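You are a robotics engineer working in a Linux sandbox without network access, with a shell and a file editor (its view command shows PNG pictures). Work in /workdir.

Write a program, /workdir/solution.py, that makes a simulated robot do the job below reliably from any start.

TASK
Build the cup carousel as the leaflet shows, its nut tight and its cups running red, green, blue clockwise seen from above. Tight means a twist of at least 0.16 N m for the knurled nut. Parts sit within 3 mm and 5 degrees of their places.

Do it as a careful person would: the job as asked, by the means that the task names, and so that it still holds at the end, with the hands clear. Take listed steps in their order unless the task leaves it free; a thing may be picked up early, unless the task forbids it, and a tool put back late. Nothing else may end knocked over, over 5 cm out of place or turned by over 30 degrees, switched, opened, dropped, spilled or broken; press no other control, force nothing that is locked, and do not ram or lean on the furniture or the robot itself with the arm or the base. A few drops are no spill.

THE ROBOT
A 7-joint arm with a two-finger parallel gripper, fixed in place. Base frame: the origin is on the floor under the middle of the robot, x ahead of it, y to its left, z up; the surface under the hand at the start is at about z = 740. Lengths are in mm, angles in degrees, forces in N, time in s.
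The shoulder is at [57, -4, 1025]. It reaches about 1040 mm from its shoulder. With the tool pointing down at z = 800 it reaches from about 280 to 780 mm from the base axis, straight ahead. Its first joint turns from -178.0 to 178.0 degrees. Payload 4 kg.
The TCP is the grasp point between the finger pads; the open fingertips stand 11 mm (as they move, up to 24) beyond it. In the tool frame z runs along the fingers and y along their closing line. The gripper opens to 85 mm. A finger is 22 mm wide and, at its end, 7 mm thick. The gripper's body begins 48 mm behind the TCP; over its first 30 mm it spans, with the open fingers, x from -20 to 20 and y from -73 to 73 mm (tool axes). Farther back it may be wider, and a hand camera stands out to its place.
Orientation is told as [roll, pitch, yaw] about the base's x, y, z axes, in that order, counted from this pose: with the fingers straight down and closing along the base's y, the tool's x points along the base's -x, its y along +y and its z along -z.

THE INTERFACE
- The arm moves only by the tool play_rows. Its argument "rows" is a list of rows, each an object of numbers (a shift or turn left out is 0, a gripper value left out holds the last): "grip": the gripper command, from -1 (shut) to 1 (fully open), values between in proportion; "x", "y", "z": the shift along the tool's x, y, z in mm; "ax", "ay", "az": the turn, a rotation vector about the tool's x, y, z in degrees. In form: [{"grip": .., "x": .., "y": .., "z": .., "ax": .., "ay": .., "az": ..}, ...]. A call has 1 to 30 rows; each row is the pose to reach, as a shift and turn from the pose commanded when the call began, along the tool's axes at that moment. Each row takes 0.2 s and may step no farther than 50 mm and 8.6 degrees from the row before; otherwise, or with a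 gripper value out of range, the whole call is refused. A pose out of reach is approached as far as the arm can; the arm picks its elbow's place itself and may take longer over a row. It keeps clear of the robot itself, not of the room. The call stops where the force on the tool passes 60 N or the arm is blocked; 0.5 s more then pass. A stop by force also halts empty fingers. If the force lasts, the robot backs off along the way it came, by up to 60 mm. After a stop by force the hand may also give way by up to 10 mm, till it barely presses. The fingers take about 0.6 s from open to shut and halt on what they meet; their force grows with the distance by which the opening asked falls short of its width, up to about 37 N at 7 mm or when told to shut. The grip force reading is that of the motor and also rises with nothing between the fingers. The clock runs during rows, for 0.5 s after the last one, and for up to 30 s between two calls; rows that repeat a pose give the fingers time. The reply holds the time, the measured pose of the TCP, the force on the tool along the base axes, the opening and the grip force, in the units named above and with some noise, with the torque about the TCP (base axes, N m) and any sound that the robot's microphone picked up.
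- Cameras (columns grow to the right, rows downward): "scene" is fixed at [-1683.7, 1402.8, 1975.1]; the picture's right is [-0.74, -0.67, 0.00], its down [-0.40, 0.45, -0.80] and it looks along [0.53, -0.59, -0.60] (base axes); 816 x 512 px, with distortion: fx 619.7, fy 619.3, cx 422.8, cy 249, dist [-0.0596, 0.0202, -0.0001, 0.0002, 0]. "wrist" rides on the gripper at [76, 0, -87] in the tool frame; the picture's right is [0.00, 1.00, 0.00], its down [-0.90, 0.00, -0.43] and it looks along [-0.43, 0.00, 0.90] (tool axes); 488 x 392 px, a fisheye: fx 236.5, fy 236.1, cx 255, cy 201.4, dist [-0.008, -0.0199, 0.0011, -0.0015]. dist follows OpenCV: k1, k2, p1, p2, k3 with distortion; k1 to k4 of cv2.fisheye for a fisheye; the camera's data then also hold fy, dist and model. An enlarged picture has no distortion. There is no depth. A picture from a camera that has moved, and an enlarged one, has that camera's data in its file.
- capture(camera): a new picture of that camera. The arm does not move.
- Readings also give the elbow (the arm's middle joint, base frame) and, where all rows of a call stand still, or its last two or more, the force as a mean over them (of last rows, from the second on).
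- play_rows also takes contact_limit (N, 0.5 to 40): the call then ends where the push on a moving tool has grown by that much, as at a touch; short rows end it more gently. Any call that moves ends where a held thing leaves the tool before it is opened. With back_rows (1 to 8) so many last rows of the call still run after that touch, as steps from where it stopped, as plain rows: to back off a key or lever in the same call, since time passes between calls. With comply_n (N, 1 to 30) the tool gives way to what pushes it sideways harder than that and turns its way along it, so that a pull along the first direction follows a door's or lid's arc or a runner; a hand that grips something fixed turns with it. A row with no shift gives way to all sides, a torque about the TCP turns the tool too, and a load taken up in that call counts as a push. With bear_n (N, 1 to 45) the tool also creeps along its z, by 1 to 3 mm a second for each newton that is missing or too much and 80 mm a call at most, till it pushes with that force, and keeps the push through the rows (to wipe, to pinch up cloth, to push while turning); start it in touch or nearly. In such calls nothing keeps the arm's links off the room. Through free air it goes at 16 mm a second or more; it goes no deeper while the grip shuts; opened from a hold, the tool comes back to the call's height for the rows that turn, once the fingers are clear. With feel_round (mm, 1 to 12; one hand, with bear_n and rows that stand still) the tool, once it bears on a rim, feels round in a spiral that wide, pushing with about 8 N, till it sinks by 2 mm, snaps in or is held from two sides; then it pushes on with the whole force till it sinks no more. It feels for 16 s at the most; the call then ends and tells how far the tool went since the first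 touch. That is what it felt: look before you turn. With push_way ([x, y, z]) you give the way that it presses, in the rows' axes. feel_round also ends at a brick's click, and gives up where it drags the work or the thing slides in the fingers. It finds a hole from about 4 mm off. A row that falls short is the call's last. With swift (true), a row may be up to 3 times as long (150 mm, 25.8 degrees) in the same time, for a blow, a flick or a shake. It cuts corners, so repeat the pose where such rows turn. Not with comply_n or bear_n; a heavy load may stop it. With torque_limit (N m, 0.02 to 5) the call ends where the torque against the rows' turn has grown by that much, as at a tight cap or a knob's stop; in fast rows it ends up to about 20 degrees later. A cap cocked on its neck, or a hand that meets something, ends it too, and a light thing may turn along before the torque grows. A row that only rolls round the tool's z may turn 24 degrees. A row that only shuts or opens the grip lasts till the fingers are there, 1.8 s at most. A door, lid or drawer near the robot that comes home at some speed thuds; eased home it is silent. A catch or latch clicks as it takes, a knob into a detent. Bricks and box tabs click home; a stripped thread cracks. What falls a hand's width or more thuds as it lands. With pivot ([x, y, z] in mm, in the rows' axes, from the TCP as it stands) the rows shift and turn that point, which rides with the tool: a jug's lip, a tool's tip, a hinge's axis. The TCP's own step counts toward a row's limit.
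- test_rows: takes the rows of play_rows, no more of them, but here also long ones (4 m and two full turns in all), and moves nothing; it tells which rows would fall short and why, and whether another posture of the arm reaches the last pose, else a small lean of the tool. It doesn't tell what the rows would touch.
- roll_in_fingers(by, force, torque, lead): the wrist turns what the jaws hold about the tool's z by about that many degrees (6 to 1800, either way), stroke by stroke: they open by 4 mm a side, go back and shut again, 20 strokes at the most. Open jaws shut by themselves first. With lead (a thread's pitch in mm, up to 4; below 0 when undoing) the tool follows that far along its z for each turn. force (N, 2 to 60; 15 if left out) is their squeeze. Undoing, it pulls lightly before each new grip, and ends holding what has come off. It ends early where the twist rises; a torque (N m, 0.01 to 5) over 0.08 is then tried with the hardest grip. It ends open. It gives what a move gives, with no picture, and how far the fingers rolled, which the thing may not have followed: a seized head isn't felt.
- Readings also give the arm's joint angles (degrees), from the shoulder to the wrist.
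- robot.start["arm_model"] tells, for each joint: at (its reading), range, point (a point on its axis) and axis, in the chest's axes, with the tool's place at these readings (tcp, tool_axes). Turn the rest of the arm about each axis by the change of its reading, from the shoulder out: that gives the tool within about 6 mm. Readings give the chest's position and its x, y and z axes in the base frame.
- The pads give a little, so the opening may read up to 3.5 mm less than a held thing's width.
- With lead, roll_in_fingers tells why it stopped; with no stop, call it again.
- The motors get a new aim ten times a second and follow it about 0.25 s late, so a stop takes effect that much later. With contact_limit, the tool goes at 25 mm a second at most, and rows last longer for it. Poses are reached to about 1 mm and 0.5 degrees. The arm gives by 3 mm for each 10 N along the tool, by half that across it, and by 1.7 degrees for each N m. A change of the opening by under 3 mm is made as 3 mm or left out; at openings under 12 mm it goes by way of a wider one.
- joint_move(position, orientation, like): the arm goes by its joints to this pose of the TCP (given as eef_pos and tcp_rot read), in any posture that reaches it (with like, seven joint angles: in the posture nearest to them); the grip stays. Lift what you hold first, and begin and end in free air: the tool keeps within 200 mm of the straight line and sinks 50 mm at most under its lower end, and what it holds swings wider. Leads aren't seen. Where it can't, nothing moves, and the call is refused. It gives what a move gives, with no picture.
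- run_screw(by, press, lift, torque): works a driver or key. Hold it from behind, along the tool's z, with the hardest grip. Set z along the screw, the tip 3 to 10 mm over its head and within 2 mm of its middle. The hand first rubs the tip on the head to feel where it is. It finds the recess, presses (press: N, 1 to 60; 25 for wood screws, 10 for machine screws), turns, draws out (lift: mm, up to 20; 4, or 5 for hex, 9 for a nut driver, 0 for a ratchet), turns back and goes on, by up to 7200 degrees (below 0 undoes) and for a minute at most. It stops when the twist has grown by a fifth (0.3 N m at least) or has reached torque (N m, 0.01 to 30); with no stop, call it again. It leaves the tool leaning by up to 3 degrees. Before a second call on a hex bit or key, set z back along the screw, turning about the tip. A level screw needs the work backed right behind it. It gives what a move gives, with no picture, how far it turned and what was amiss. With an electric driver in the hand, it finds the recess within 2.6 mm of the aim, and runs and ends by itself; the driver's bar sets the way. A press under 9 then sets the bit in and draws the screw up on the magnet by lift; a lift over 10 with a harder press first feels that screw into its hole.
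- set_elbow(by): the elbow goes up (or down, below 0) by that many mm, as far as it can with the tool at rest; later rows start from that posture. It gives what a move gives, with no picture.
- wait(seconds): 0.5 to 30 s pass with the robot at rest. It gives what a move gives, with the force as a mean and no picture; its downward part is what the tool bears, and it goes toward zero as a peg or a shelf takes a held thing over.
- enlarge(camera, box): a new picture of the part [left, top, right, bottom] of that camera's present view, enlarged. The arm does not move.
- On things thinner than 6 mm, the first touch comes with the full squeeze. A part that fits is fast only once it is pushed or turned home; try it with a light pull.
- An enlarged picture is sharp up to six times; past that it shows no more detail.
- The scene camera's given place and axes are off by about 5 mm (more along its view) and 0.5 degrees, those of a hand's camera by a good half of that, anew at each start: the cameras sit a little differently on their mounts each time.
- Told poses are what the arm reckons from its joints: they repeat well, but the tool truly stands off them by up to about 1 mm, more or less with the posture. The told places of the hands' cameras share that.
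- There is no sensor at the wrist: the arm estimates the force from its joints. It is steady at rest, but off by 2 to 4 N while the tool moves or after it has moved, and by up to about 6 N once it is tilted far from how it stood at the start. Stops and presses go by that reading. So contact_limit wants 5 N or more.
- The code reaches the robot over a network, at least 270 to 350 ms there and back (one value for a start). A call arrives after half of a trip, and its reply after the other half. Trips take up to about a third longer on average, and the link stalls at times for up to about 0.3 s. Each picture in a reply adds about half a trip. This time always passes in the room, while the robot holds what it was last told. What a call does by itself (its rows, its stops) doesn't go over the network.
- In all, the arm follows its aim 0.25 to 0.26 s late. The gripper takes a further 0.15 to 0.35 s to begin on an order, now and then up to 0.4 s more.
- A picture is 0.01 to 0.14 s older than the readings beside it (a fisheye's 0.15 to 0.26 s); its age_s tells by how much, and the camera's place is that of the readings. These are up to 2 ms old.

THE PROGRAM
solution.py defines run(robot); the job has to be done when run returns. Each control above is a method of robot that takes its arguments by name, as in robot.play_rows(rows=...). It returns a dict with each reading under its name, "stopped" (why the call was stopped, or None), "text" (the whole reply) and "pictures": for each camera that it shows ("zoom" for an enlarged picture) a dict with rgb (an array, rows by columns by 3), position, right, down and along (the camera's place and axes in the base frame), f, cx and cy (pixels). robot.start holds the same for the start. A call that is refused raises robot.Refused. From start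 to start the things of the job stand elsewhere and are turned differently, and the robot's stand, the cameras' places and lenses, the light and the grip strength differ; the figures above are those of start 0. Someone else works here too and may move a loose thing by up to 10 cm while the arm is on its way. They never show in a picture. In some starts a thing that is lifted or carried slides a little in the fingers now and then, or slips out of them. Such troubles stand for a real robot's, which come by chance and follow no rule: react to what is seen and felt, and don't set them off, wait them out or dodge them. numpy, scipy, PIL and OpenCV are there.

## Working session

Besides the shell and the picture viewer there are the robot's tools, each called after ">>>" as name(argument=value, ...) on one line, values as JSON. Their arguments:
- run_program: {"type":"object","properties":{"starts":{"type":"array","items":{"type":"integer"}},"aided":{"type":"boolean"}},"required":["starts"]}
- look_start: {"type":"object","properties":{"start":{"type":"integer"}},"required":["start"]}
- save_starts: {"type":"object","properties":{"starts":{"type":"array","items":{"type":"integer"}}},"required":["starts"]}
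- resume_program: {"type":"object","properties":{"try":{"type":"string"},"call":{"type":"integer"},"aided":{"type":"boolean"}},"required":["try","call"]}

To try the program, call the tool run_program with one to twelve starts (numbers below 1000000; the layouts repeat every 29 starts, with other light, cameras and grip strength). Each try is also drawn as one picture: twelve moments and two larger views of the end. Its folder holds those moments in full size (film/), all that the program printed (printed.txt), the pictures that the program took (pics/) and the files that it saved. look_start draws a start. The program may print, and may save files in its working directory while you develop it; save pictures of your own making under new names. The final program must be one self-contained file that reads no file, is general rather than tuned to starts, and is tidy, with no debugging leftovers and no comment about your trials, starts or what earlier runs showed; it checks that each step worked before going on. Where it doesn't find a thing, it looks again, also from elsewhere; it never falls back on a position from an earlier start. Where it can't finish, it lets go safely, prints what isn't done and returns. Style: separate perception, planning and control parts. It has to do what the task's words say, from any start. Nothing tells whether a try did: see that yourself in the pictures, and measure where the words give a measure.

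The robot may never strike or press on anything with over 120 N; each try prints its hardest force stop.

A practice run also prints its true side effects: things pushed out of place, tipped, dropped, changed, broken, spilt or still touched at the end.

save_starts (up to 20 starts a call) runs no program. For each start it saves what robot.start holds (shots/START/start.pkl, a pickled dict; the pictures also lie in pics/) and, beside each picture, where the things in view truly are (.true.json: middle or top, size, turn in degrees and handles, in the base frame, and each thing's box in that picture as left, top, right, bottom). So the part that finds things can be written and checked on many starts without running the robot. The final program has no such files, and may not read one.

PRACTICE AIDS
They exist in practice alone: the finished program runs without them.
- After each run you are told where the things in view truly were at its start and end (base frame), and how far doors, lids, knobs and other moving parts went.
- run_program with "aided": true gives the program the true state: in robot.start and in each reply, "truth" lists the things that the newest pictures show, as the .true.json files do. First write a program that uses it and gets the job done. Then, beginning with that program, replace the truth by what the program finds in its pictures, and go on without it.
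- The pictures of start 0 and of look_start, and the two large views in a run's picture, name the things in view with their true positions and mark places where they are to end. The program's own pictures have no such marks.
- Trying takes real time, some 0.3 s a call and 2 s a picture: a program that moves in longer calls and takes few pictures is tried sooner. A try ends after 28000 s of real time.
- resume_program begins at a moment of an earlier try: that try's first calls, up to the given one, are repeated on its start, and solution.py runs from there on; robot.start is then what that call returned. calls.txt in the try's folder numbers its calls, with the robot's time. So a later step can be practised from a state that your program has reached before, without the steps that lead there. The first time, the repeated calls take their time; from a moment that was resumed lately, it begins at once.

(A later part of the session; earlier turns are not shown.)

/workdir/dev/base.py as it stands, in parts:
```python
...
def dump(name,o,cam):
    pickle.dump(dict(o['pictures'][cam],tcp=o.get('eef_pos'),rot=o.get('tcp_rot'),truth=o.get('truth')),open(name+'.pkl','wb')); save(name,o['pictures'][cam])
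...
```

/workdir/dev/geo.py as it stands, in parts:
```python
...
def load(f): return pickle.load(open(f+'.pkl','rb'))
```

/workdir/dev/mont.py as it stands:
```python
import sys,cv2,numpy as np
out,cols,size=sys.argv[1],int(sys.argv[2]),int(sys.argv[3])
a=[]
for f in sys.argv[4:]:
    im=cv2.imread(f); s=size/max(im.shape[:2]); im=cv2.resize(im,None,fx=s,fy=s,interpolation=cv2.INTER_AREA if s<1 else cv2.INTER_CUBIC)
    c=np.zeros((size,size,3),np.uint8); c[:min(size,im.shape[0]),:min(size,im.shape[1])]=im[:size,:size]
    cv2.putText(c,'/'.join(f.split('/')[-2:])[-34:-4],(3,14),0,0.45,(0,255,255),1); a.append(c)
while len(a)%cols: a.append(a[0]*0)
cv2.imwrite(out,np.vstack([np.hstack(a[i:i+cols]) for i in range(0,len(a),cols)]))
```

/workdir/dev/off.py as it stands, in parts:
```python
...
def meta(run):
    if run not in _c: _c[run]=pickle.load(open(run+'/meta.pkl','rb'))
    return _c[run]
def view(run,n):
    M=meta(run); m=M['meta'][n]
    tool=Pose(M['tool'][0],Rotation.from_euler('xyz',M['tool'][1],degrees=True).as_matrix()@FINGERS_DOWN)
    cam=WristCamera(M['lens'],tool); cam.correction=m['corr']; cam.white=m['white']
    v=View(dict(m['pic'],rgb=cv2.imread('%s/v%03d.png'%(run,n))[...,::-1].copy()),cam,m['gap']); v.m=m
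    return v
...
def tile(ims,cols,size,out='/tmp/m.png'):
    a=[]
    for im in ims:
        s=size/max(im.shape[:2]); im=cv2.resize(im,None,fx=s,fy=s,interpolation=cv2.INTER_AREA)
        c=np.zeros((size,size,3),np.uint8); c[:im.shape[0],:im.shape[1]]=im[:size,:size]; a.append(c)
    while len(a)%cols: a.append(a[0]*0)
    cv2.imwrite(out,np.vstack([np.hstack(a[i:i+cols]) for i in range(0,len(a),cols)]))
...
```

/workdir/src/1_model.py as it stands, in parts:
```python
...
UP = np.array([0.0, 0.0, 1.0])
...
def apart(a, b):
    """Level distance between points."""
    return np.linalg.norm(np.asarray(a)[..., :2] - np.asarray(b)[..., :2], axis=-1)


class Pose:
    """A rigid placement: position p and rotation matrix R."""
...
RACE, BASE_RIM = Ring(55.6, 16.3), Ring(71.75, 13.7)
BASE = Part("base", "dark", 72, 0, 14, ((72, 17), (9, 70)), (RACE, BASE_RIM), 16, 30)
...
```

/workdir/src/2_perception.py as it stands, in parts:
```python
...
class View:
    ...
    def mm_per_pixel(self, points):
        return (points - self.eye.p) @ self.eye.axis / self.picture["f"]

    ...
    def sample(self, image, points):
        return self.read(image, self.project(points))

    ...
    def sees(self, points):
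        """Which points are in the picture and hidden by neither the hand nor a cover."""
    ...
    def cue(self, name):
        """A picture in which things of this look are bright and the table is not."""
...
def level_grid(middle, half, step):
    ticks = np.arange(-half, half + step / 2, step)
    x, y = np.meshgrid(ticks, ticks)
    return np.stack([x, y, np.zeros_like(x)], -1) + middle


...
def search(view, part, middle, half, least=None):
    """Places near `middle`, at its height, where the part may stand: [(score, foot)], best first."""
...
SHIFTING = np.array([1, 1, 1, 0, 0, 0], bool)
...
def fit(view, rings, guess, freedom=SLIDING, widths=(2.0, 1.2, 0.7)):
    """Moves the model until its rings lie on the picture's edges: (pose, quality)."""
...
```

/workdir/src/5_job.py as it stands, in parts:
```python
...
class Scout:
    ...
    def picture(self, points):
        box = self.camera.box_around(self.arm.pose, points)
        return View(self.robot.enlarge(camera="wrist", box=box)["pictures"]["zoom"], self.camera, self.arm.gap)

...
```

```bash
cd /workdir && grep -n -B14 -A3 '!!!!!' runs/014_start25/log.txt | head -120 | cut -c1-260
```

```text
15-    best_place ('green cup', [441.0, 380.0])
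16-    best_place ('blue cup', [385.0, 792.0])
17-#9 24.7 play {'rows': 25} [556.5, 402.9, 968.8] F [1.3, -0.5, -0.7] g 85.3 0.1 j [40, 51, 3, 42, -2, 88, -59]  move<travel<hover<calibrate
18-#10 PIC [133, 84, 276, 226] look<calibrate
19-    fit r56 n1 [576.35, 467.46, 743.85] lean 0.0 d=[-0.22, -0.46, 3.85] q=1.00
20-#11 28.7 play {'rows': 13} [577.9, 469.3, 874.1] F [0.7, -0.2, 1.3] g 85.3 0.0 j [45, 66, 13, 25, -11, 89, -117]  move<travel<hover<calibrate
21-#12 PIC [152, 72, 358, 268] look<calibrate
22-    fit r56 n1 [575.27, 466.32, 744.06] lean 0.0 d=[-0.18, -0.47, 4.06] q=1.00
23-#13 34.9 play {'rows': 24} [602.4, 413.3, 878.1] F [-0.3, -1.9, -0.1] g 85.3 0.1 j [34, 54, -7, 53, 6, 65, -3]  move<travel<hover<calibrate
24-#14 PIC [106, 79, 295, 271] look<calibrate
25-    fit r56 n1 [575.64, 468.86, 739.73] lean 0.0 d=[-2.05, 0.38, -0.27] q=0.37
26-#15 37.5 play {'rows': 6} [553.0, 446.8, 977.9] F [0.4, -1.6, -1.3] g 85.3 0.0 j [39, 48, -8, 47, 6, 78, -3]  move<travel<hover<search_widely<find_carousel
27-#16 PIC [120, 9, 392, 281] look<search_widely<find_carousel<calibrate
28-    best_place ('base', [576.0, 469.0])
29:!!!!! Trouble('the base was not where it had been seen')
30-#17 39.5 play {'rows': 3} [553.2, 446.7, 977.6] F [0.5, -1.5, -1.3] g 85.3 0.0 j [39, 48, -8, 47, 6, 78, -3]  move<rise<recover
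31-#18 43.1 play {'rows': 14} [555.1, 403.1, 969.8] F [-0.5, 0.1, -2.1] g 85.3 0.0 j [41, 50, 4, 42, -3, 87, -59]  move<travel<hover<calibrate
32-#19 PIC [134, 84, 277, 226] look<calibrate
--
96-    best_place ('nut', [382.0, 422.0])
97-#56 PIC [160, 76, 350, 257] look<find_balls<mount_ball
98-    plan_grip ('ball', [22.3, 12.9, 8.0])
99-#57 117.2 play {'rows': {'grip': -0.19999999999999996}} [360.3, 558.2, 889.6] F [-1.0, -0.4, -1.8] g 34.3 0.1 j [58, 53, -9, 53, 8, 75, -4]  set_gap<take<mount_ball
100-#58 120.7 play {'rows': 13} [404.2, 554.0, 833.6] F [-0.3, -0.8, -1.1] g 34.3 0.1 j [63, 53, 4, 62, 3, 59, -48]  move<travel<take<mount_ball
101-#59 122.3 play {'rows': 4} [404.1, 554.1, 809.4] F [0.0, -0.7, 0.9] g 34.3 0.1 j [63, 55, 4, 63, 3, 56, -49]  move<take<mount_ball
102-#60 PIC [215, 180, 295, 262] look<take<mount_ball
103-#61 124.2 play {'rows': 3} [404.2, 554.1, 809.6] F [0.7, -1.3, 0.5] g 34.3 0.1 j [63, 55, 4, 63, 3, 56, -49]  move<take<mount_ball
104-#62 126.7 play {'rows': 8, 'contact_limit': 7} [407.6, 555.0, 781.1] F [0.1, -1.6, 0.0] g 34.3 0.0 j [63, 58, 4, 64, 3, 54, -49]  lower<take<mount_ball
105-#63 128.6 play {'rows': {'grip': -1.0}} [407.6, 555.1, 781.4] F [0.3, -1.5, 0.0] g 20.1 32.0 j [63, 58, 4, 64, 3, 54, -49]  set_gap<grasp<take<mount_ball
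106-    plan_carry [[408, 555, 21], [470, 600, 10], [525, 628, 8], [548, 587, 8], [570, 545, 32], [593, 503, 54], [616, 462, 33]]
107-#64 130.1 play {'rows': 3} [407.6, 555.5, 791.8] F [-2.4, -0.5, -1.9] g 20.1 31.8 j [63, 57, 4, 63, 3, 55, -49]  move<carry<mount_ball
108-#65 133.7 play {'rows': 28} [501.0, 622.2, 777.3] F [1.6, -2.2, -0.7] g 20.1 31.5 j [57, 85, 6, 2, 0, 88, -49]  move<carry<mount_ball
109-    TEXT ['out of reach, approached as far as the arm can: row 11 (row 11: joint 4 at its end (1 is at the shoulder); short by 15.0 mm and 1.0 degrees)'] [0.34, 0.25, 0.18]
110:!!!!! Trouble('the arm did not get to its place')
111-    plan_parking [477.46, 538.42, 740.0]
112-    plan_carry [[501, 622, 13], [497, 608, 8], [493, 594, 8], [489, 580, 8], [485, 566, 8], [481, 552, 8], [477, 538, 10]]
113-#66 135.2 play {'rows': 3} [500.8, 622.1, 783.9] F [1.9, -2.7, -1.4] g 20.1 31.4 j [57, 84, 6, 1, 0, 89, -49]  move<carry<park<recover
--
132-    best_place ('ball', [385.0, 511.0])
133-#79 PIC [161, 78, 350, 258] look<find_balls<mount_ball
134-    plan_grip ('ball', [22.3, 102.8, 8.0])
135-#80 159.3 play {'rows': {'grip': -0.19999999999999996}} [361.1, 558.9, 890.1] F [0.4, 0.9, -2.2] g 34.0 0.1 j [58, 52, -9, 53, 7, 75, -4]  set_gap<take<mount_ball
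136-#81 162.7 play {'rows': 13} [382.3, 517.4, 834.2] F [-0.3, -2.1, -0.9] g 34.0 0.2 j [64, 48, 6, 74, 2, 53, -49]  move<travel<take<mount_ball
137-#82 164.4 play {'rows': 4} [382.3, 516.9, 808.5] F [-0.1, -0.4, -0.3] g 34.0 0.1 j [64, 50, 6, 75, 2, 50, -49]  move<take<mount_ball
138-#83 PIC [214, 181, 295, 263] look<take<mount_ball
139-#84 166.4 play {'rows': 3} [382.4, 517.0, 808.7] F [0.0, -0.4, -0.2] g 34.0 0.0 j [64, 50, 6, 75, 2, 50, -49]  move<take<mount_ball
140-#85 168.9 play {'rows': 8, 'contact_limit': 7} [386.3, 517.9, 781.5] F [-1.2, 0.1, 0.2] g 34.0 0.1 j [64, 52, 6, 76, 2, 47, -49]  lower<take<mount_ball
141-#86 170.5 play {'rows': {'grip': -1.0}} [386.2, 518.2, 781.8] F [-0.8, 0.0, -0.4] g 20.1 32.1 j [64, 52, 6, 75, 2, 47, -49]  set_gap<grasp<take<mount_ball
142-    plan_carry [[386, 518, 21], [431, 536, 21], [476, 555, 8], [522, 573, 8], [567, 591, 8], [594, 536, 32], [616, 461, 33]]
143-#87 172.0 play {'rows': 3} [386.5, 518.8, 792.1] F [-0.5, -1.6, -0.2] g 20.1 31.8 j [64, 52, 6, 75, 2, 48, -49]  move<carry<mount_ball
144-#88 176.2 play {'rows': 27} [550.2, 584.1, 778.5] F [0.1, -1.1, -1.4] g 20.1 31.5 j [52, 84, 8, 2, -2, 88, -50]  move<carry<mount_ball
145-    TEXT ['out of reach, approached as far as the arm can: row 14 (row 14: joint 4 at its end (1 is at the shoulder); short by 17.0 mm and 1.0 degrees)'] [0.1, -0.02, 0.12]
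146:!!!!! Trouble('the arm did not get to its place')
147-    plan_parking [478.27, 536.26, 740.0]
148-    plan_carry [[550, 584, 14], [538, 576, 8], [526, 568, 8], [514, 560, 8], [502, 552, 8], [490, 544, 8], [478, 536, 10]]
149-#89 177.8 play {'rows': 3} [550.1, 583.3, 784.7] F [0.6, -1.6, -1.8] g 20.1 31.6 j [52, 83, 8, 3, -2, 88, -50]  move<carry<park<recover
--
170-    best_place ('ball', [307.0, 556.0])
171-#104 PIC [160, 78, 350, 258] look<find_balls<mount_ball
172-    plan_grip ('ball', [22.3, 16.6, 8.0])
173-#105 204.7 play {'rows': {'grip': -0.19999999999999996}} [361.4, 559.3, 889.7] F [-0.8, -0.4, -0.6] g 34.3 0.0 j [58, 52, -8, 53, 7, 75, -4]  set_gap<take<mount_ball
174-#106 207.9 play {'rows': 12} [367.5, 575.5, 834.2] F [-1.4, -2.3, 1.0] g 34.3 0.0 j [67, 54, 5, 61, 2, 60, -49]  move<travel<take<mount_ball
175-#107 209.6 play {'rows': 4} [367.9, 575.6, 809.7] F [1.9, 0.0, -0.3] g 34.3 0.1 j [67, 55, 5, 63, 2, 57, -49]  move<take<mount_ball
176-#108 PIC [214, 180, 295, 262] look<take<mount_ball
177-#109 211.6 play {'rows': 3} [367.9, 575.7, 809.9] F [1.0, -0.3, -0.6] g 34.3 0.0 j [67, 55, 5, 64, 2, 56, -49]  move<take<mount_ball
178-#110 214.0 play {'rows': 8, 'contact_limit': 7} [371.4, 577.0, 781.2] F [0.2, -1.5, -1.6] g 34.3 0.1 j [67, 58, 5, 64, 2, 53, -49]  lower<take<mount_ball
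179-#111 215.5 play {'rows': {'grip': -1.0}} [371.4, 576.9, 781.0] F [0.3, -1.9, -1.4] g 20.1 32.2 j [67, 58, 5, 63, 2, 54, -49]  set_gap<grasp<take<mount_ball
180-    plan_carry [[372, 577, 21], [424, 583, 21], [477, 590, 8], [530, 597, 8], [583, 603, 8], [604, 541, 32], [616, 462, 33]]
181-#112 217.0 play {'rows': 3} [371.5, 576.5, 790.9] F [0.1, -2.4, -1.7] g 20.1 32.1 j [66, 57, 5, 63, 2, 55, -49]  move<carry<mount_ball
182-#113 221.2 play {'rows': 29} [535.3, 596.5, 777.0] F [-1.1, -3.2, -1.5] g 20.1 31.9 j [54, 84, 9, 2, -3, 88, -48]  move<carry<mount_ball
183-    TEXT ['out of reach, approached as far as the arm can: row 14 (row 14: joint 4 at its end (1 is at the shoulder); short by 19.0 mm and 1.0 degrees)'] [0.36, -0.19, 0.18]
184:!!!!! Trouble('the arm did not get to its place')
185-    plan_parking [475.37, 536.56, 740.0]
186-    plan_carry [[535, 597, 13], [525, 587, 8], [515, 577, 8], [505, 567, 8], [495, 557, 8], [485, 547, 8], [475, 537, 10]]
187-#114 222.7 play {'rows': 3} [535.9, 595.8, 783.4] F [1.0, -0.9, -2.7] g 20.1 31.8 j [54, 84, 9, 1, -3, 89, -48]  move<carry<park<recover
--
280-#181 349.8 play {'rows': 12} [559.4, 454.0, 908.1] F [0.0, -1.9, 0.0] g 28.6 0.1 j [42, 51, 0, 53, 0, 68, 0]  move<travel<hover<inspect
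281-#182 351.6 play {'rows': {'grip': 1.0}} [559.4, 454.1, 908.1] F [0.0, -1.8, -0.2] g 85.3 0.1 j [42, 51, 0, 53, 0, 68, 0]  set_gap<hover<inspect
282-#183 PIC [149, 63, 360, 271] look<inspect
283-    fit r59 n3 [575.01, 468.49, 760.0] lean 0.0 d=[0.71, -0.4, 0.0] q=0.88
284-    fit r59 n7 [574.89, 468.51, 760.0] lean 0.0 d=[-0.13, 0.02, 0.0] q=0.66
285-===== a ball ['ball', None, None, None, 'ball', 'ball'] [574.89, 468.51, 740.0]
286-#184 355.1 play {'rows': 10} [360.7, 559.4, 889.2] F [1.3, -1.8, -0.4] g 85.3 0.0 j [60, 52, -3, 53, 2, 74, -1]  move<travel<hover<find_balls<mount_ball
287-#185 PIC [120, 15, 392, 284] look<find_balls<mount_ball
288-    best_place ('ball rest', [361.0, 560.0])
289-    best_place ('nut', [381.0, 421.0])
290-#186 PIC [161, 78, 351, 258] look<find_balls<mount_ball
291-#187 358.1 play {'rows': 5} [360.6, 560.0, 980.6] F [2.0, -2.2, -0.1] g 85.3 0.1 j [60, 50, -3, 42, 2, 89, -1]  move<travel<hover<search_widely<find
292-#188 PIC [120, 0, 392, 272] look<search_widely<find<mount_ball
293-    best_place ('ball rest', [362.0, 560.0])
294:!!!!! Trouble('no ball is seen on the rest')
295-#189 360.1 play {'rows': 3} [360.8, 559.9, 980.4] F [2.0, -2.2, -0.1] g 85.3 0.0 j [60, 50, -3, 42, 2, 89, -1]  move<rise<recover
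296-#190 363.2 play {'rows': 11} [561.7, 455.5, 908.9] F [1.0, -2.7, -0.8] g 85.3 0.0 j [42, 52, 0, 51, 0, 69, 0]  move<travel<hover<inspect
297-#191 PIC [149, 65, 359, 272] look<inspect
298-    fit r59 n3 [574.87, 468.11, 760.0] lean 0.0 d=[0.36, -0.02, 0.0] q=0.92
299-    fit r59 n7 [574.75, 468.11, 760.0] lean 0.0 d=[-0.12, -0.01, 0.0] q=0.67
300-===== a ball ['ball', None, None, None, 'ball', 'ball'] [574.75, 468.11, 740.0]
301-#192 366.7 play {'rows': 10} [361.7, 559.0, 889.0] F [0.5, -1.9, -0.7] g 85.3 0.0 j [60, 52, -4, 53, 4, 75, -2]  move<travel<hover<find_balls<mount_ball
302-#193 PIC [118, 15, 390, 284] look<find_balls<mount_ball
303-    best_place ('ball rest', [362.0, 560.0])
304-    best_place ('nut', [381.0, 422.0])
305-#194 PIC [159, 78, 349, 258] look<find_balls<mount_ball
306-#195 369.6 play {'rows': 5} [361.5, 559.5, 980.6] F [1.6, -3.5, 0.1] g 85.3 0.1 j [60, 50, -4, 41, 4, 89, -1]  move<travel<hover<search_widely<find
307-#196 PIC [119, 0, 391, 272] look<search_widely<find<mount_ball
308-    best_place ('ball rest', [362.0, 560.0])
309:!!!!! Trouble('no ball is seen on the rest')
310-#197 371.6 play {'rows': 3} [361.5, 559.5, 980.3] F [1.6, -3.5, 0.0] g 85.3 0.1 j [60, 50, -4, 41, 4, 89, -1]  move<rise<recover
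311-#198 374.6 play {'rows': 11} [559.4, 453.6, 908.6] F [-1.0, -1.6, -0.8] g 85.3 0.1 j [42, 51, 1, 53, 0, 68, 0]  move<travel<hover<inspect
312-#199 PIC [149, 64, 360, 271] look<inspect
313-    fit r59 n3 [575.24, 468.19, 760.0] lean 0.0 d=[0.31, -0.1, 0.0] q=0.89
314-    fit r59 n7 [575.17, 468.2, 760.0] lean 0.0 d=[-0.08, 0.02, 0.0] q=0.67
315-===== a ball ['ball', None, None, None, 'ball', 'ball'] [575.17, 468.2, 740.0]
316-#200 378.0 play {'rows': 10} [362.4, 560.6, 889.5] F [-0.5, -1.5, -1.3] g 85.3 0.0 j [60, 52, -4, 53, 3, 75, -2]  move<travel<hover<find_balls<mount_ball
317-#201 PIC [118, 16, 390, 284] look<find_balls<mount_ball
318-    best_place ('ball rest', [362.0, 560.0])
319-    best_place ('nut', [382.0, 422.0])
320-#202 PIC [160, 80, 349, 259] look<find_balls<mount_ball
321-#203 381.1 play {'rows': 5} [361.4, 559.6, 980.4] F [-0.8, -0.1, -1.5] g 85.3 0.0 j [60, 50, -4, 42, 3, 89, -1]  move<travel<hover<search_widely<find
322-#204 PIC [118, 0, 390, 272] look<search_widely<find<mount_ball
323-    best_place ('ball rest', [362.0, 560.0])
```

```bash
cd /workdir && head -75 runs/014_start3/log.txt | cut -c1-220
```

```text
#1 5.5 play {'rows': 24} [224.5, 353.1, 1100.0] F [1.2, -1.1, 0.8] g 85.0 0.1 j [28, -11, -30, 112, -12, 48, 13]  move<travel<sweep<survey
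#2 PIC [133, 14, 376, 256] sweep<survey
#3 8.6 play {'rows': 9} [380.0, 223.7, 1099.6] F [1.7, 1.0, 0.8] g 85.0 0.0 j [14, -10, -17, 112, -6, 47, 7]  move<travel<sweep<survey
#4 PIC [133, 14, 376, 256] sweep<survey
#5 11.8 play {'rows': 9} [448.4, 33.7, 1099.7] F [1.9, 0.4, 0.0] g 85.0 0.0 j [1, -10, -3, 113, -2, 47, 3]  move<travel<sweep<survey
#6 PIC [133, 14, 376, 256] sweep<survey
#7 14.9 play {'rows': 9} [412.8, -165.3, 1100.0] F [1.7, 0.2, -0.1] g 85.0 0.0 j [-13, -10, 10, 113, 4, 47, -4]  move<travel<sweep<survey
#8 PIC [133, 14, 376, 256] sweep<survey
    best_place ('base', [590.0, 358.0])
    best_place ('ball cage', [440.0, 626.0])
    best_place ('ball rest', [349.0, 481.0])
    best_place ('turntable', [885.0, 290.0])
    best_place ('nut', [571.0, 215.0])
    best_place ('red cup', [603.0, 142.0])
    best_place ('green cup', [434.0, 288.0])
    best_place ('blue cup', [527.0, 483.0])
#9 23.3 play {'rows': 21} [560.4, 295.6, 969.8] F [-1.1, -0.9, 0.3] g 85.0 0.1 j [23, 42, -16, 61, 11, 79, -67]  move<travel<hover<calibrate
#10 PIC [134, 84, 277, 225] look<calibrate
    fit r56 n1 [592.97, 358.49, 742.94] lean 0.0 d=[-1.14, -0.19, 2.94] q=1.00
#11 27.2 play {'rows': 13} [591.3, 358.2, 874.7] F [0.8, -1.7, 2.7] g 85.0 0.2 j [33, 54, -1, 52, 1, 74, -120]  move<travel<hover<calibrate
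#12 PIC [152, 71, 357, 266] look<calibrate
    fit r56 n1 [593.2, 355.89, 742.77] lean 0.0 d=[-0.91, 0.59, 2.77] q=1.00
#13 33.4 play {'rows': 24} [624.1, 308.7, 879.9] F [0.8, 0.0, 0.2] g 85.0 0.2 j [19, 56, -26, 51, 22, 76, -11]  move<travel<hover<calibrate
#14 PIC [106, 81, 296, 266] look<calibrate
    fit r56 n1 [592.38, 359.5, 739.79] lean 0.0 d=[-1.36, 0.45, -0.21] q=0.40
#15 36.0 play {'rows': 6} [590.1, 358.5, 980.7] F [0.2, 1.1, 1.2] g 85.0 0.0 j [26, 53, -27, 39, 21, 91, -9]  move<travel<hover<search_widely<find_carousel
#16 PIC [118, 0, 390, 271] look<search_widely<find_carousel<calibrate
    best_place ('base', [593.0, 360.0])
!!!!! Trouble('the base was not where it had been seen')
#17 38.0 play {'rows': 3} [590.2, 358.3, 980.5] F [0.4, 0.9, 1.2] g 85.0 0.0 j [26, 53, -27, 39, 21, 91, -9]  move<rise<recover
#18 41.6 play {'rows': 14} [562.8, 297.3, 969.9] F [0.8, 0.5, 0.7] g 85.0 0.0 j [23, 42, -17, 60, 11, 79, -66]  move<travel<hover<calibrate
#19 PIC [135, 84, 279, 225] look<calibrate
    fit r56 n1 [592.85, 358.39, 742.84] lean 0.0 d=[-1.13, 0.21, 2.84] q=1.00
#20 45.5 play {'rows': 13} [592.6, 360.0, 874.2] F [-0.2, 0.3, 2.0] g 85.0 0.0 j [33, 54, -2, 51, 2, 74, -120]  move<travel<hover<calibrate
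#21 PIC [150, 71, 356, 266] look<calibrate
    fit r56 n1 [593.24, 355.92, 742.73] lean 0.0 d=[-0.74, -0.0, 2.73] q=1.00
#22 51.7 play {'rows': 24} [626.5, 310.7, 879.3] F [-0.2, 0.3, 0.9] g 85.0 0.1 j [19, 57, -25, 50, 22, 77, -10]  move<travel<hover<calibrate
#23 PIC [106, 81, 296, 266] look<calibrate
    fit r56 n1 [592.08, 359.18, 738.79] lean 0.0 d=[-1.52, 0.26, -1.21] q=0.32
#24 54.2 play {'rows': 6} [592.3, 360.2, 980.1] F [0.1, 0.1, -0.4] g 85.0 0.1 j [26, 54, -28, 37, 22, 92, -9]  move<travel<hover<search_widely<find_carousel
#25 PIC [118, 0, 390, 271] look<search_widely<find_carousel<calibrate
    best_place ('base', [593.0, 360.0])
!!!!! Trouble('the base was not where it had been seen')
#26 56.2 play {'rows': 3} [592.5, 360.1, 979.9] F [0.0, 0.2, -0.6] g 85.0 0.1 j [26, 54, -28, 37, 22, 92, -9]  move<rise<recover
#27 59.8 play {'rows': 14} [562.4, 297.5, 970.4] F [0.5, 1.4, 1.8] g 85.0 0.0 j [23, 42, -16, 61, 11, 78, -66]  move<travel<hover<calibrate
#28 PIC [136, 84, 279, 225] look<calibrate
    fit r56 n1 [592.8, 358.05, 743.0] lean 0.0 d=[-1.44, -0.37, 3.0] q=1.00
#29 63.8 play {'rows': 13} [593.3, 360.2, 874.7] F [-1.0, 0.2, 0.6] g 85.0 0.0 j [33, 54, -3, 52, 2, 74, -121]  move<travel<hover<calibrate
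#30 PIC [151, 70, 357, 266] look<calibrate
    fit r56 n1 [593.02, 355.87, 742.64] lean 0.0 d=[-0.65, 0.26, 2.64] q=1.00
#31 69.9 play {'rows': 24} [626.0, 311.4, 879.7] F [-0.2, -0.2, 1.2] g 85.0 0.0 j [20, 57, -26, 50, 22, 77, -11]  move<travel<hover<calibrate
#32 PIC [106, 80, 296, 265] look<calibrate
    fit r56 n1 [592.11, 359.71, 740.12] lean 0.0 d=[-0.99, 0.16, 0.12] q=0.33
#33 72.4 play {'rows': 6} [592.4, 360.1, 980.2] F [0.4, -1.3, 1.0] g 85.0 0.1 j [27, 54, -26, 37, 21, 92, -8]  move<travel<hover<search_widely<find_carousel
#34 PIC [118, 0, 389, 271] look<search_widely<find_carousel<calibrate
    best_place ('base', [592.0, 360.0])
!!!!! Trouble('the base was not where it had been seen')
#35 74.4 play {'rows': 3} [592.5, 360.0, 979.9] F [0.6, -1.3, 0.9] g 85.0 0.1 j [27, 54, -26, 37, 21, 92, -8]  move<rise<recover
#36 78.0 play {'rows': 14} [562.2, 297.2, 969.9] F [0.0, 0.9, 1.6] g 85.0 0.1 j [22, 42, -17, 60, 11, 79, -66]  move<travel<hover<calibrate
#37 PIC [136, 83, 279, 224] look<calibrate
    fit r56 n1 [592.93, 358.47, 742.76] lean 0.0 d=[-0.42, 0.35, 2.76] q=1.00
#38 82.0 play {'rows': 13} [592.1, 360.6, 874.5] F [0.0, -0.3, 2.3] g 85.0 0.1 j [33, 54, -4, 52, 3, 74, -121]  move<travel<hover<calibrate
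#39 PIC [151, 70, 357, 266] look<calibrate
    fit r56 n1 [593.14, 356.0, 742.71] lean 0.0 d=[-0.59, 0.51, 2.71] q=1.00
#40 88.1 play {'rows': 24} [625.6, 311.2, 879.6] F [-0.6, 0.2, 0.6] g 85.0 0.0 j [19, 57, -26, 50, 22, 77, -11]  move<travel<hover<calibrate
#41 PIC [106, 81, 297, 266] look<calibrate
    fit r56 n1 [590.65, 359.95, 737.29] lean 0.0 d=[-2.71, 0.71, -2.71] q=0.42
#42 90.6 play {'rows': 6} [591.3, 360.0, 980.3] F [-0.4, -0.5, 1.0] g 85.0 0.0 j [26, 53, -27, 39, 21, 91, -9]  move<travel<hover<search_widely<find_carousel
#43 PIC [119, 1, 391, 272] look<search_widely<find_carousel<calibrate
    best_place ('base', [592.0, 360.0])
!!!!! Trouble('the base was not where it had been seen')
#44 92.6 play {'rows': 3} [591.4, 359.9, 980.1] F [-0.2, -0.7, 1.0] g 85.0 0.0 j [26, 53, -27, 39, 21, 91, -9]  move<rise<recover
#45 96.2 play {'rows': 14} [562.7, 297.4, 969.9] F [-0.1, 0.2, 0.9] g 85.0 0.1 j [23, 43, -17, 60, 12, 80, -67]  move<travel<hover<calibrate
#46 PIC [133, 84, 276, 225] look<calibrate
    fit r56 n1 [593.05, 358.36, 742.94] lean 0.0 d=[-0.56, -0.0, 2.94] q=1.00
```

```bash
cd /workdir && grep -n -B8 -A6 '!!!!!' runs/014_start11/log.txt | cut -c1-240; python3 dev/mont.py /tmp/m.png 2 700 runs/014_start25/v188.png runs/014_start25/v185.png
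```

```text
258-#174 PIC [119, 72, 391, 344] look<take<pick<mount_disc
259-    fit r84 n3 [851.68, 0.85, 740.0] lean 0.0 d=[0.53, 0.14, 0.0] q=0.93
260-#175 335.9 play {'rows': 3} [844.9, 1.1, 802.5] F [0.1, -1.4, -0.7] g 47.9 0.0 j [-1, 71, -5, 31, 5, 63, -2]  move<take<pick<mount_disc
261-#176 338.3 play {'rows': 8, 'contact_limit': 7} [851.6, 1.7, 775.4] F [1.0, -0.2, -1.0] g 47.9 0.0 j [-1, 74, -5, 28, 5, 63, -1]  lower<take<pick<mount_disc
262-#177 340.4 play {'rows': {'grip': -1.0}} [851.7, 1.4, 775.9] F [1.2, 0.0, -0.9] g 32.5 30.9 j [-1, 74, -5, 28, 5, 63, -1]  set_gap<grasp<take<pick<mount_disc
263-    plan_carry [[852, 1, 8], [804, 11, 8], [757, 20, 20], [709, 29, 44], [662, 38, 51], [643, 90, 77], [631, 151, 81]]
264-#178 342.0 play {'rows': 3} [851.5, 0.8, 783.6] F [-0.4, -0.3, -4.1] g 32.5 30.9 j [-1, 74, -5, 28, 5, 64, -1]  move<carry<mount_disc
265-#179 344.6 play {'rows': 27} [763.1, 17.8, 788.2] F [0.2, -0.2, -0.9] g 0.0 22.8 j [-2, 58, -8, 64, 8, 43, -1] stopped in row 10: the held thing left the tool; the commanded pose is move<carry<mount_disc
266:!!!!! Dropped('it slipped out of the fingers')
267-#180 PIC [123, 93, 387, 347] look<after_drop<recover
268-#181 346.7 play {'rows': {'grip': 0.08235294117647052}} [762.7, 17.7, 788.0] F [0.3, -0.1, -0.9] g 46.5 0.0 j [-2, 58, -8, 64, 8, 43, -1]  set_gap<release<after_drop<recover
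269-#182 348.8 play {'rows': 6} [758.1, 17.8, 833.0] F [0.2, -0.4, -0.2] g 46.5 0.1 j [-3, 54, -8, 64, 8, 48, -1]  move<release<after_drop<recover
270-#183 351.1 play {'rows': 7} [728.7, 17.2, 978.0] F [-0.2, -2.1, -0.2] g 46.5 0.0 j [-1, 48, -7, 46, 6, 78, -2]  move<travel<hover<after_drop<recover
271-#184 352.7 play {'rows': {'grip': 1.0}} [728.9, 17.1, 977.7] F [-0.2, -2.1, -0.3] g 85.0 0.1 j [-1, 48, -7, 46, 6, 78, -2]  set_gap<hover<after_drop<recover
272-#185 PIC [153, 46, 356, 248] look<after_drop<recover
```

View /tmp/m.png

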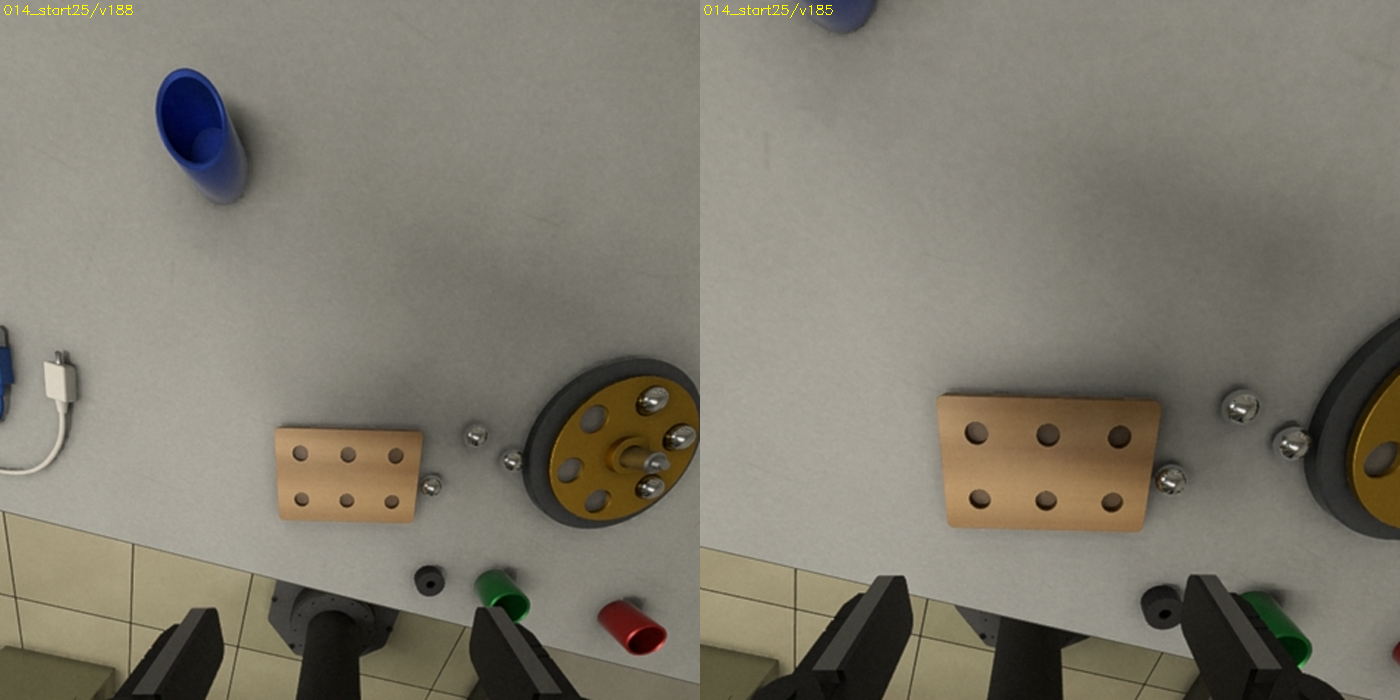

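```bash
cd /workdir && python3 -c "
import sys; sys.path.insert(0,'dev')
from off import *
v=view('runs/014_start25',188)
for t in v.m['truth']: print(t)
print(v.rgb.shape, v.picture['f'])
" | cut -c1-330; python3 - <<'E'
import sys; sys.path.insert(0,'/workdir/dev')
from off import *
import time
# calibration fits from several depths
bad=0;n=0
for run in sorted(glob.glob('/workdir/runs/01[34]_*')):
    M=meta(run)['meta']; out=[]
    ks=[k for k,m in M.items() if m['who'].startswith('look<calibrate')][:6]
    for k in ks:
        v=view(run,k); r=search(v,BASE,v.m['base'],20,0.4)
        if not r: out.append('none'); continue
        rough=r[0][1]; s=v.eye.p-rough
        q=[fit(v,(RACE,),Pose(rough+d*s/s[2]),SHIFTING) for d in (-4,0,4)]
        out.append('/'.join('%.1f'%x[1] for x in q)+'@%.1f'%(max(q,key=lambda x:x[1])[0].p[2]-740))
    print(run[-11:],out)
E
```

```text
{'name': 'carousel base', 'centre': [575.0, 468.0, 775.0], 'size': [143.0, 144.0, 70.0], 'yaw': 51.0, 'tilt': 0, 'foot_top_z': [740.0, 810.0]}
{'name': 'ball cage', 'centre': [575.0, 468.0, 768.0], 'size': [118.0, 118.0, 16.0], 'yaw': -129.0, 'tilt': 0, 'foot_top_z': [760.0, 776.0]}
{'name': 'bearing ball', 'centre': [602.0, 501.0, 767.0], 'size': [20.0, 20.0, 20.0], 'yaw': -53.0, 'tilt': 1, 'foot_top_z': [757.0, 777.0]}
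{'name': 'bearing ball', 'centre': [617.0, 461.0, 767.0], 'size': [20.0, 20.0, 20.0], 'yaw': -53.0, 'tilt': 2, 'foot_top_z': [757.0, 777.0]}
{'name': 'bearing ball', 'centre': [425.0, 514.0, 750.0], 'size': [20.0, 20.0, 20.0], 'yaw': -33.0, 'tilt': 33, 'foot_top_z': [735.0, 765.0]}
{'name': 'bearing ball', 'centre': [590.0, 428.0, 767.0], 'size': [20.0, 20.0, 20.0], 'yaw': -56.0, 'tilt': 9, 'foot_top_z': [755.0, 778.0]}
{'name': 'bearing ball', 'centre': [476.0, 537.0, 750.0], 'size': [20.0, 20.0, 20.0], 'yaw': -40.0, 'tilt': 3, 'foot_top_z': [739.0, 761.0]}
{'name': 'bearing ball', 'centre': [497.0, 501.0, 750.0], 'size': [20.0, 20.0, 20.0], 'yaw': 48.0, 'tilt': 57, 'foot_top_z': [733.0, 767.0]}
{'name': 'turntable', 'centre': [738.0, 318.0, 752.0], 'size': [168.0, 168.0, 24.0], 'yaw': 46.0, 'tilt': 0, 'foot_top_z': [740.0, 764.0]}
{'name': 'sorting cup', 'centre': [551.0, 274.0, 762.0], 'size': [40.0, 40.0, 45.0], 'yaw': -31.0, 'tilt': 0, 'foot_top_z': [740.0, 785.0]}
{'name': 'sorting cup', 'centre': [441.0, 378.0, 762.0], 'size': [40.0, 40.0, 45.0], 'yaw': -47.0, 'tilt': 0, 'foot_top_z': [740.0, 785.0]}
{'name': 'sorting cup', 'centre': [384.0, 786.0, 762.0], 'size': [40.0, 40.0, 45.0], 'yaw': 97.0, 'tilt': 0, 'foot_top_z': [740.0, 785.0]}
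{'name': 'knurled nut', 'centre': [384.0, 420.0, 748.0], 'size': [30.0, 29.0, 16.0], 'yaw': 21.0, 'tilt': 0, 'foot_top_z': [740.0, 756.0]}
{'name': 'ball rest', 'centre': [361.0, 559.0, 747.0], 'size': [128.0, 84.0, 14.0], 'yaw': -30.0, 'tilt': 0, 'foot_top_z': [740.0, 754.0]}
{'name': 'white plug', 'centre': [193.0, 745.0, 747.0], 'size': [16.0, 14.0, 38.0], 'yaw': -45.0, 'tilt': 90, 'foot_top_z': [740.0, 754.0]}
{'name': 'blue plug', 'centre': [159.0, 782.0, 747.0], 'size': [16.0, 14.0, 41.0], 'yaw': -45.0, 'tilt': 90, 'foot_top_z': [740.0, 754.0]}
(488, 488, 3) 240.7
013_start10 ['1.0/1.0/1.0@-2.7', '1.0/1.0/1.0@-2.9', '1.0/1.0/1.0@-3.0', '1.0/1.0/1.0@-3.2', '1.0/1.0/1.0@-3.0', '1.0/1.0/1.0@-3.1']
013_start11 ['1.0/0.5/0.5@-4.5', '1.0/1.0/1.0@-5.1', '1.0/1.0/0.5@-5.1', '0.9/0.9/0.9@-5.2', '0.9/0.9/0.9@-5.2', '1.0/1.0/1.0@-5.0']
/013_start2 ['1.0/1.0/1.0@-3.2', '1.0/1.0/1.0@-3.3', '1.0/1.0/1.0@-3.2', '1.0/1.0/1.0@-3.7', '0.9/0.9/0.9@-3.9', '1.0/1.0/1.0@-3.6']
/013_start3 ['1.0/1.0/1.0@3.1', '1.0/1.0/1.0@2.8', '0.4/0.3/0.3@-5.2', '1.0/1.0/1.0@3.0', '1.0/1.0/1.0@2.9', '0.5/0.3/0.3@-4.6']
/013_start4 ['1.0/1.0/1.0@-2.8', '1.0/1.0/1.0@-3.0', '1.0/1.0/1.0@-3.0', '0.9/0.9/0.9@-2.9', '0.9/0.9/0.9@-2.7', '1.0/1.0/1.0@-2.7']
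/013_start5 ['1.0/1.0/1.0@3.0', '1.0/1.0/1.0@2.6', '1.0/1.0/1.0@2.8', '1.0/1.0/1.0@2.7', '1.0/1.0/1.0@2.7', '0.4/1.0/1.0@2.7']
/013_start6 ['1.0/1.0/1.0@4.3', '1.0/1.0/1.0@4.0', '0.4/0.2/0.2@-3.1', '1.0/1.0/1.0@4.1', '1.0/1.0/1.0@4.0', '0.3/0.3/1.0@4.5']
/013_start7 ['1.0/1.0/1.0@4.2', '1.0/1.0/1.0@3.3', '1.0/1.0/1.0@3.9', '1.0/1.0/1.0@4.5', '1.0/1.0/1.0@3.1', '1.0/1.0/1.0@3.8']
/013_start8 ['1.0/1.0/1.0@-0.4', '1.0/1.0/1.0@-0.8', '1.0/1.0/1.0@-1.3', '1.0/1.0/1.0@-0.7', '1.0/1.0/1.0@-0.8', '1.0/1.0/1.0@-0.9']
/013_start9 ['1.0/1.0/1.0@-5.4', '1.0/1.0/1.0@-4.9', '1.0/1.0/0.3@-5.8', '1.0/1.0/1.0@-5.5', '1.0/1.0/1.0@-5.1', '1.0/1.0/1.0@-5.5']
014_start11 ['1.0/1.0/0.5@-4.6', '1.0/1.0/0.6@-5.1', '1.0/1.0/1.0@-5.0', '0.9/0.9/0.4@-5.2', '0.9/0.9/0.9@-5.1', '1.0/1.0/1.0@-4.9']
014_start15 ['1.0/1.0/1.0@3.5', '1.0/1.0/1.0@3.9', '0.3/0.5/1.0@3.5', '1.0/1.0/1.0@3.4', '1.0/1.0/1.0@3.5', '1.0/1.0/1.0@3.6']
014_start25 ['1.0/1.0/1.0@3.9', '1.0/1.0/1.0@4.1', '0.4/0.4/1.0@4.2', '1.0/1.0/1.0@4.1', '1.0/1.0/1.0@3.5', '0.4/1.0/1.0@4.5']
014_start27 ['1.0/1.0/1.0@5.5', '1.0/1.0/1.0@4.6', '0.3/1.0/1.0@4.9', '0.9/0.9/0.9@4.4', '0.9/0.9/0.9@4.3', '1.0/1.0/1.0@4.5']
/014_start3 ['1.0/1.0/1.0@2.9', '1.0/1.0/1.0@2.8', '0.4/0.4/0.4@-0.2', '1.0/1.0/1.0@2.8', '1.0/1.0/1.0@2.7', '0.4/0.3/1.0@2.8']
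/014_start8 ['1.0/1.0/1.0@-0.7', '1.0/1.0/1.0@-0.8', '1.0/1.0/1.0@-1.3', '1.0/1.0/1.0@-0.8', '1.0/1.0/1.0@-0.8', '1.0/1.0/1.0@-0.9']
```

```bash
cd /workdir && python3 - <<'E'
import sys; sys.path.insert(0,'/workdir/dev')
from off import *
run='/workdir/runs/014_start25'; M=meta(run)['meta']; ims=[]
for k in sorted(M):
    if k>200: break
    v=view(run,k)
    for t in v.m['truth'] or []:
        if t['name']=='bearing ball' and t['centre'][2]==750:
            c=np.array(t['centre'])
            if v.sees(c[None])[0] and len(ims)<48:
                g=level_grid(c,25,0.33); im=v.sample(v.picture['rgb'].astype(np.float32),g)[...,::-1].astype(np.uint8).copy()
                cv2.putText(im,'%d %.2f'%(k,v.mm_per_pixel(c)),(2,10),0,0.35,(0,255,255),1); ims.append(im)
print(len(ims)); tile(ims,8,160)
E
```

```text
44
```

View /tmp/m.png

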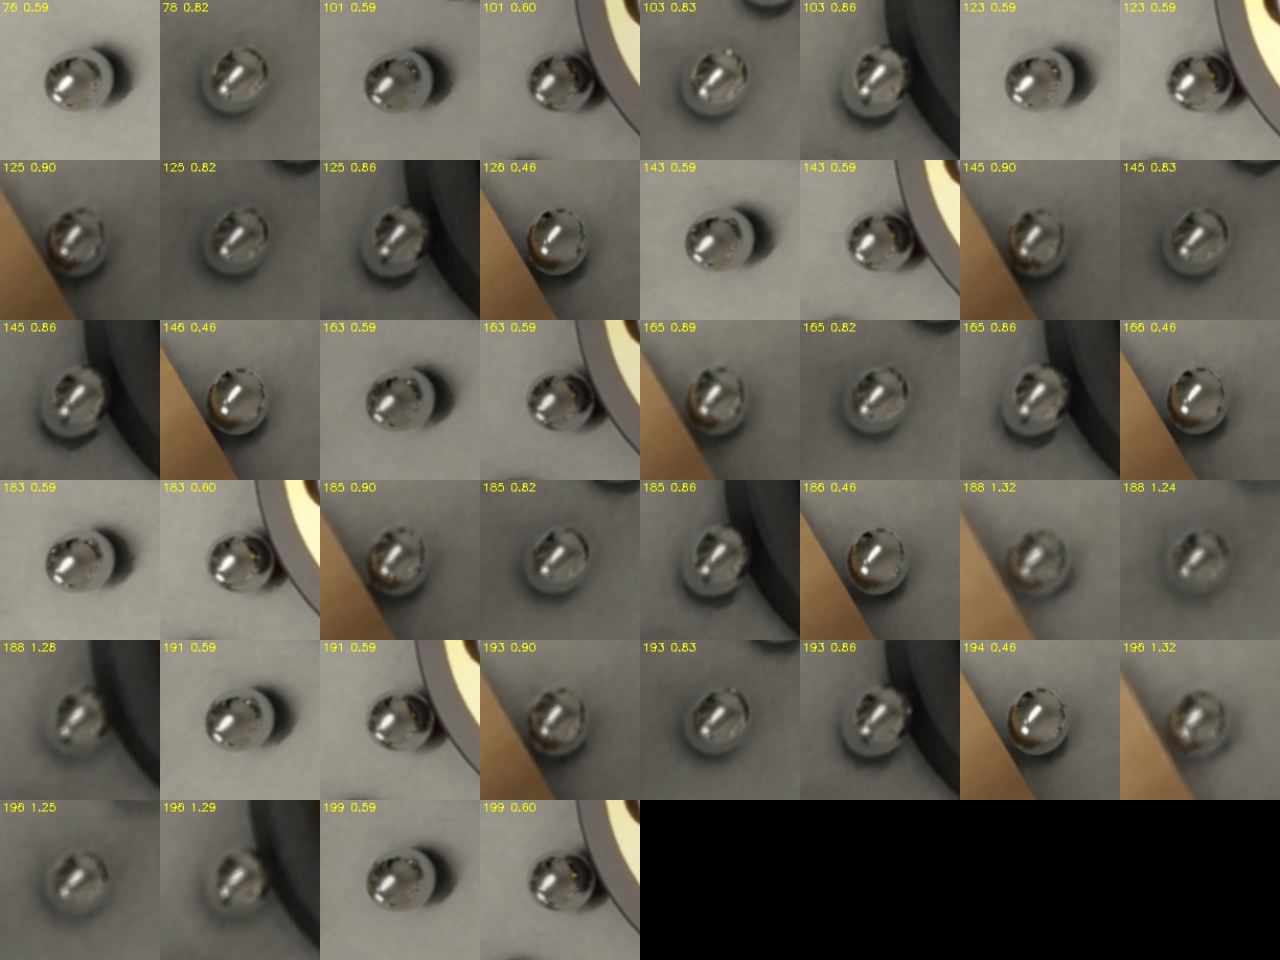

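```bash
cd /workdir && cat > /tmp/gl.py <<'E'
import sys; sys.path.insert(0,'/workdir/dev')
from off import *
def feats(view, middle, half):
    grid = level_grid(middle + 12.5*UP, half, 1.0)
    light = view.sample(view.cue("light"), grid)
    dy, dx = np.gradient(cv2.GaussianBlur(light,(0,0),0.6))
    busy = np.minimum(np.hypot(dx, dy), 0.08)
    radii = apart(level_grid(np.zeros(3), 16, 1.0), np.zeros(3))
    def mean(image, low, high):
        k=((radii>=low)&(radii<high)).astype(np.float32); return cv2.filter2D(image,-1,k/k.sum())
    score = (np.minimum(mean(busy,0,5),mean(busy,5,9)) - mean(busy,11,16))/0.08
    cen = mean(busy,0,9)- mean(busy,10,14)
    peak = (cen==cv2.dilate(cen,np.ones((15,15))))&(score>0.1)&view.sees(grid)
    grey=view.sample(view.cue('grey'),grid)
    out=[]
    for i,j in zip(*np.nonzero(peak)):
        if min(i,j)<17 or max(i,j)>len(grid)-18: continue
        p=light[i-16:i+17,j-16:j+17]; ins=p[radii<8]; o=p[(radii>12)&(radii<16)]
        gx,gy=dx[i-16:i+17,j-16:j+17][radii<6],dy[i-16:i+17,j-16:j+17][radii<6]
        ev=np.linalg.eigvalsh(np.cov(gx,gy))
        out.append((grid[i,j]-12.5*UP,score[i,j],ins.max()-np.median(ins),np.median(ins)-np.median(o),np.median(grey[i-16:i+17,j-16:j+17][radii<8]),np.sqrt(ev[0]),ins.max()-np.percentile(o,75)))
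    return out
if __name__=='__main__':
    rows=[];crops=[]
    for run in sorted(glob.glob('/workdir/runs/01[34]_*')):
        M=meta(run)['meta']
        for k in sorted(M):
            m=M[k]
            if not m['truth'] or k>(200 if 'start25' in run else 40 if run.endswith('014_start3') else 999) or m['load'] or 'calib' in m['who'] or 'take' in m['who']: continue
            v=view(run,k)
            B=np.array([t['centre'] for t in m['truth'] if t['name']=='bearing ball']).reshape(-1,3)
            for f in feats(v,v.middle,220):
                if v.mm_per_pixel(f[0])>1.4: continue
                lab=0;err=0
                for b in B:
                    s=b-v.eye.p; q=v.eye.p+s*(750-v.eye.p[2])/s[2]
                    if apart(q,f[0])<7: lab=1 if b[2]==750 else 2 if b[2]<763 else 3; err=apart(q,f[0])
                rows.append((lab,err,v.mm_per_pixel(f[0]))+f[1:])
                g=level_grid(f[0]+10*UP,25,0.5); crops.append(v.sample(v.picture['rgb'].astype(np.float32),g)[...,::-1].astype(np.uint8))
    pickle.dump((np.array(rows),crops),open('/tmp/gl.pkl','wb'))
    R=np.array(rows)
    for lab in (1,2,3,0):
        r=R[R[:,0]==lab]; print(lab,len(r)); print(np.percentile(r[:,1:],[0,3,50,97,100],axis=0))
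E
python3 /tmp/gl.py
```

```text
1 30
[[ 0.18  0.61  0.27  0.63 -0.41 -0.02  0.05  0.44]
 [ 0.26  0.61  0.28  0.64 -0.4  -0.02  0.05  0.44]
 [ 2.01  0.74  0.44  0.84 -0.21 -0.02  0.08  0.46]
 [ 3.23  1.33  0.47  0.88  0.19 -0.02  0.1   0.8 ]
 [ 3.66  1.36  0.47  0.89  0.19 -0.02  0.1   0.81]]
2 355
[[ 0.1   0.45  0.15  0.49 -0.32 -0.12  0.03  0.39]
 [ 0.54  0.45  0.22  0.56 -0.28 -0.05  0.05  0.48]
 [ 2.08  0.87  0.36  0.78 -0.08 -0.02  0.08  0.66]
 [ 6.46  1.02  0.47  1.04  0.28 -0.01  0.12  1.03]
 [ 6.93  1.04  0.51  1.11  0.46 -0.01  0.13  1.25]]
3 130
[[ 0.87  0.28  0.11  0.08 -1.   -0.62  0.01 -0.08]
 [ 3.31  0.56  0.14  0.17 -0.74 -0.3   0.01 -0.02]
 [ 6.35  0.61  0.36  0.88 -0.24 -0.08  0.11  0.47]
 [ 6.95  0.83  0.45  1.17  0.28 -0.02  0.17  0.96]
 [ 6.98  1.02  0.49  1.2   0.44 -0.02  0.18  1.13]]
0 8499
[[ 0.    0.16  0.1   0.01 -1.83 -0.61  0.   -0.86]
 [ 0.    0.38  0.11  0.08 -1.08 -0.38  0.01 -0.08]
 [ 0.    0.68  0.22  0.38 -0.14 -0.02  0.02  0.01]
 [ 0.    1.1   0.51  1.37  0.17 -0.    0.11  0.5 ]
 [ 0.    1.4   0.85  2.18  0.94 -0.    0.33  1.31]]
```

```bash
cd /workdir && python3 - <<'E'
import sys; sys.path.insert(0,'/workdir/dev')
from off import *
R,crops=pickle.load(open('/tmp/gl.pkl','rb'))
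ok=(R[:,3]>0.2)&(R[:,4]>0.45)&(R[:,5]>-0.55)&(R[:,6]>-0.08)&(R[:,7]>0.04)&(R[:,8]>0.33)
for lab in (1,2,3,0): print(lab,(ok&(R[:,0]==lab)).sum(),(R[:,0]==lab).sum())
idx=np.nonzero(ok&(R[:,0]==0))[0]; np.random.seed(0); idx=np.random.permutation(idx)[:96]
tile([crops[i] for i in idx],12,100)
E
```

```text
1 30 30
2 345 355
3 43 130
0 100 8499
```

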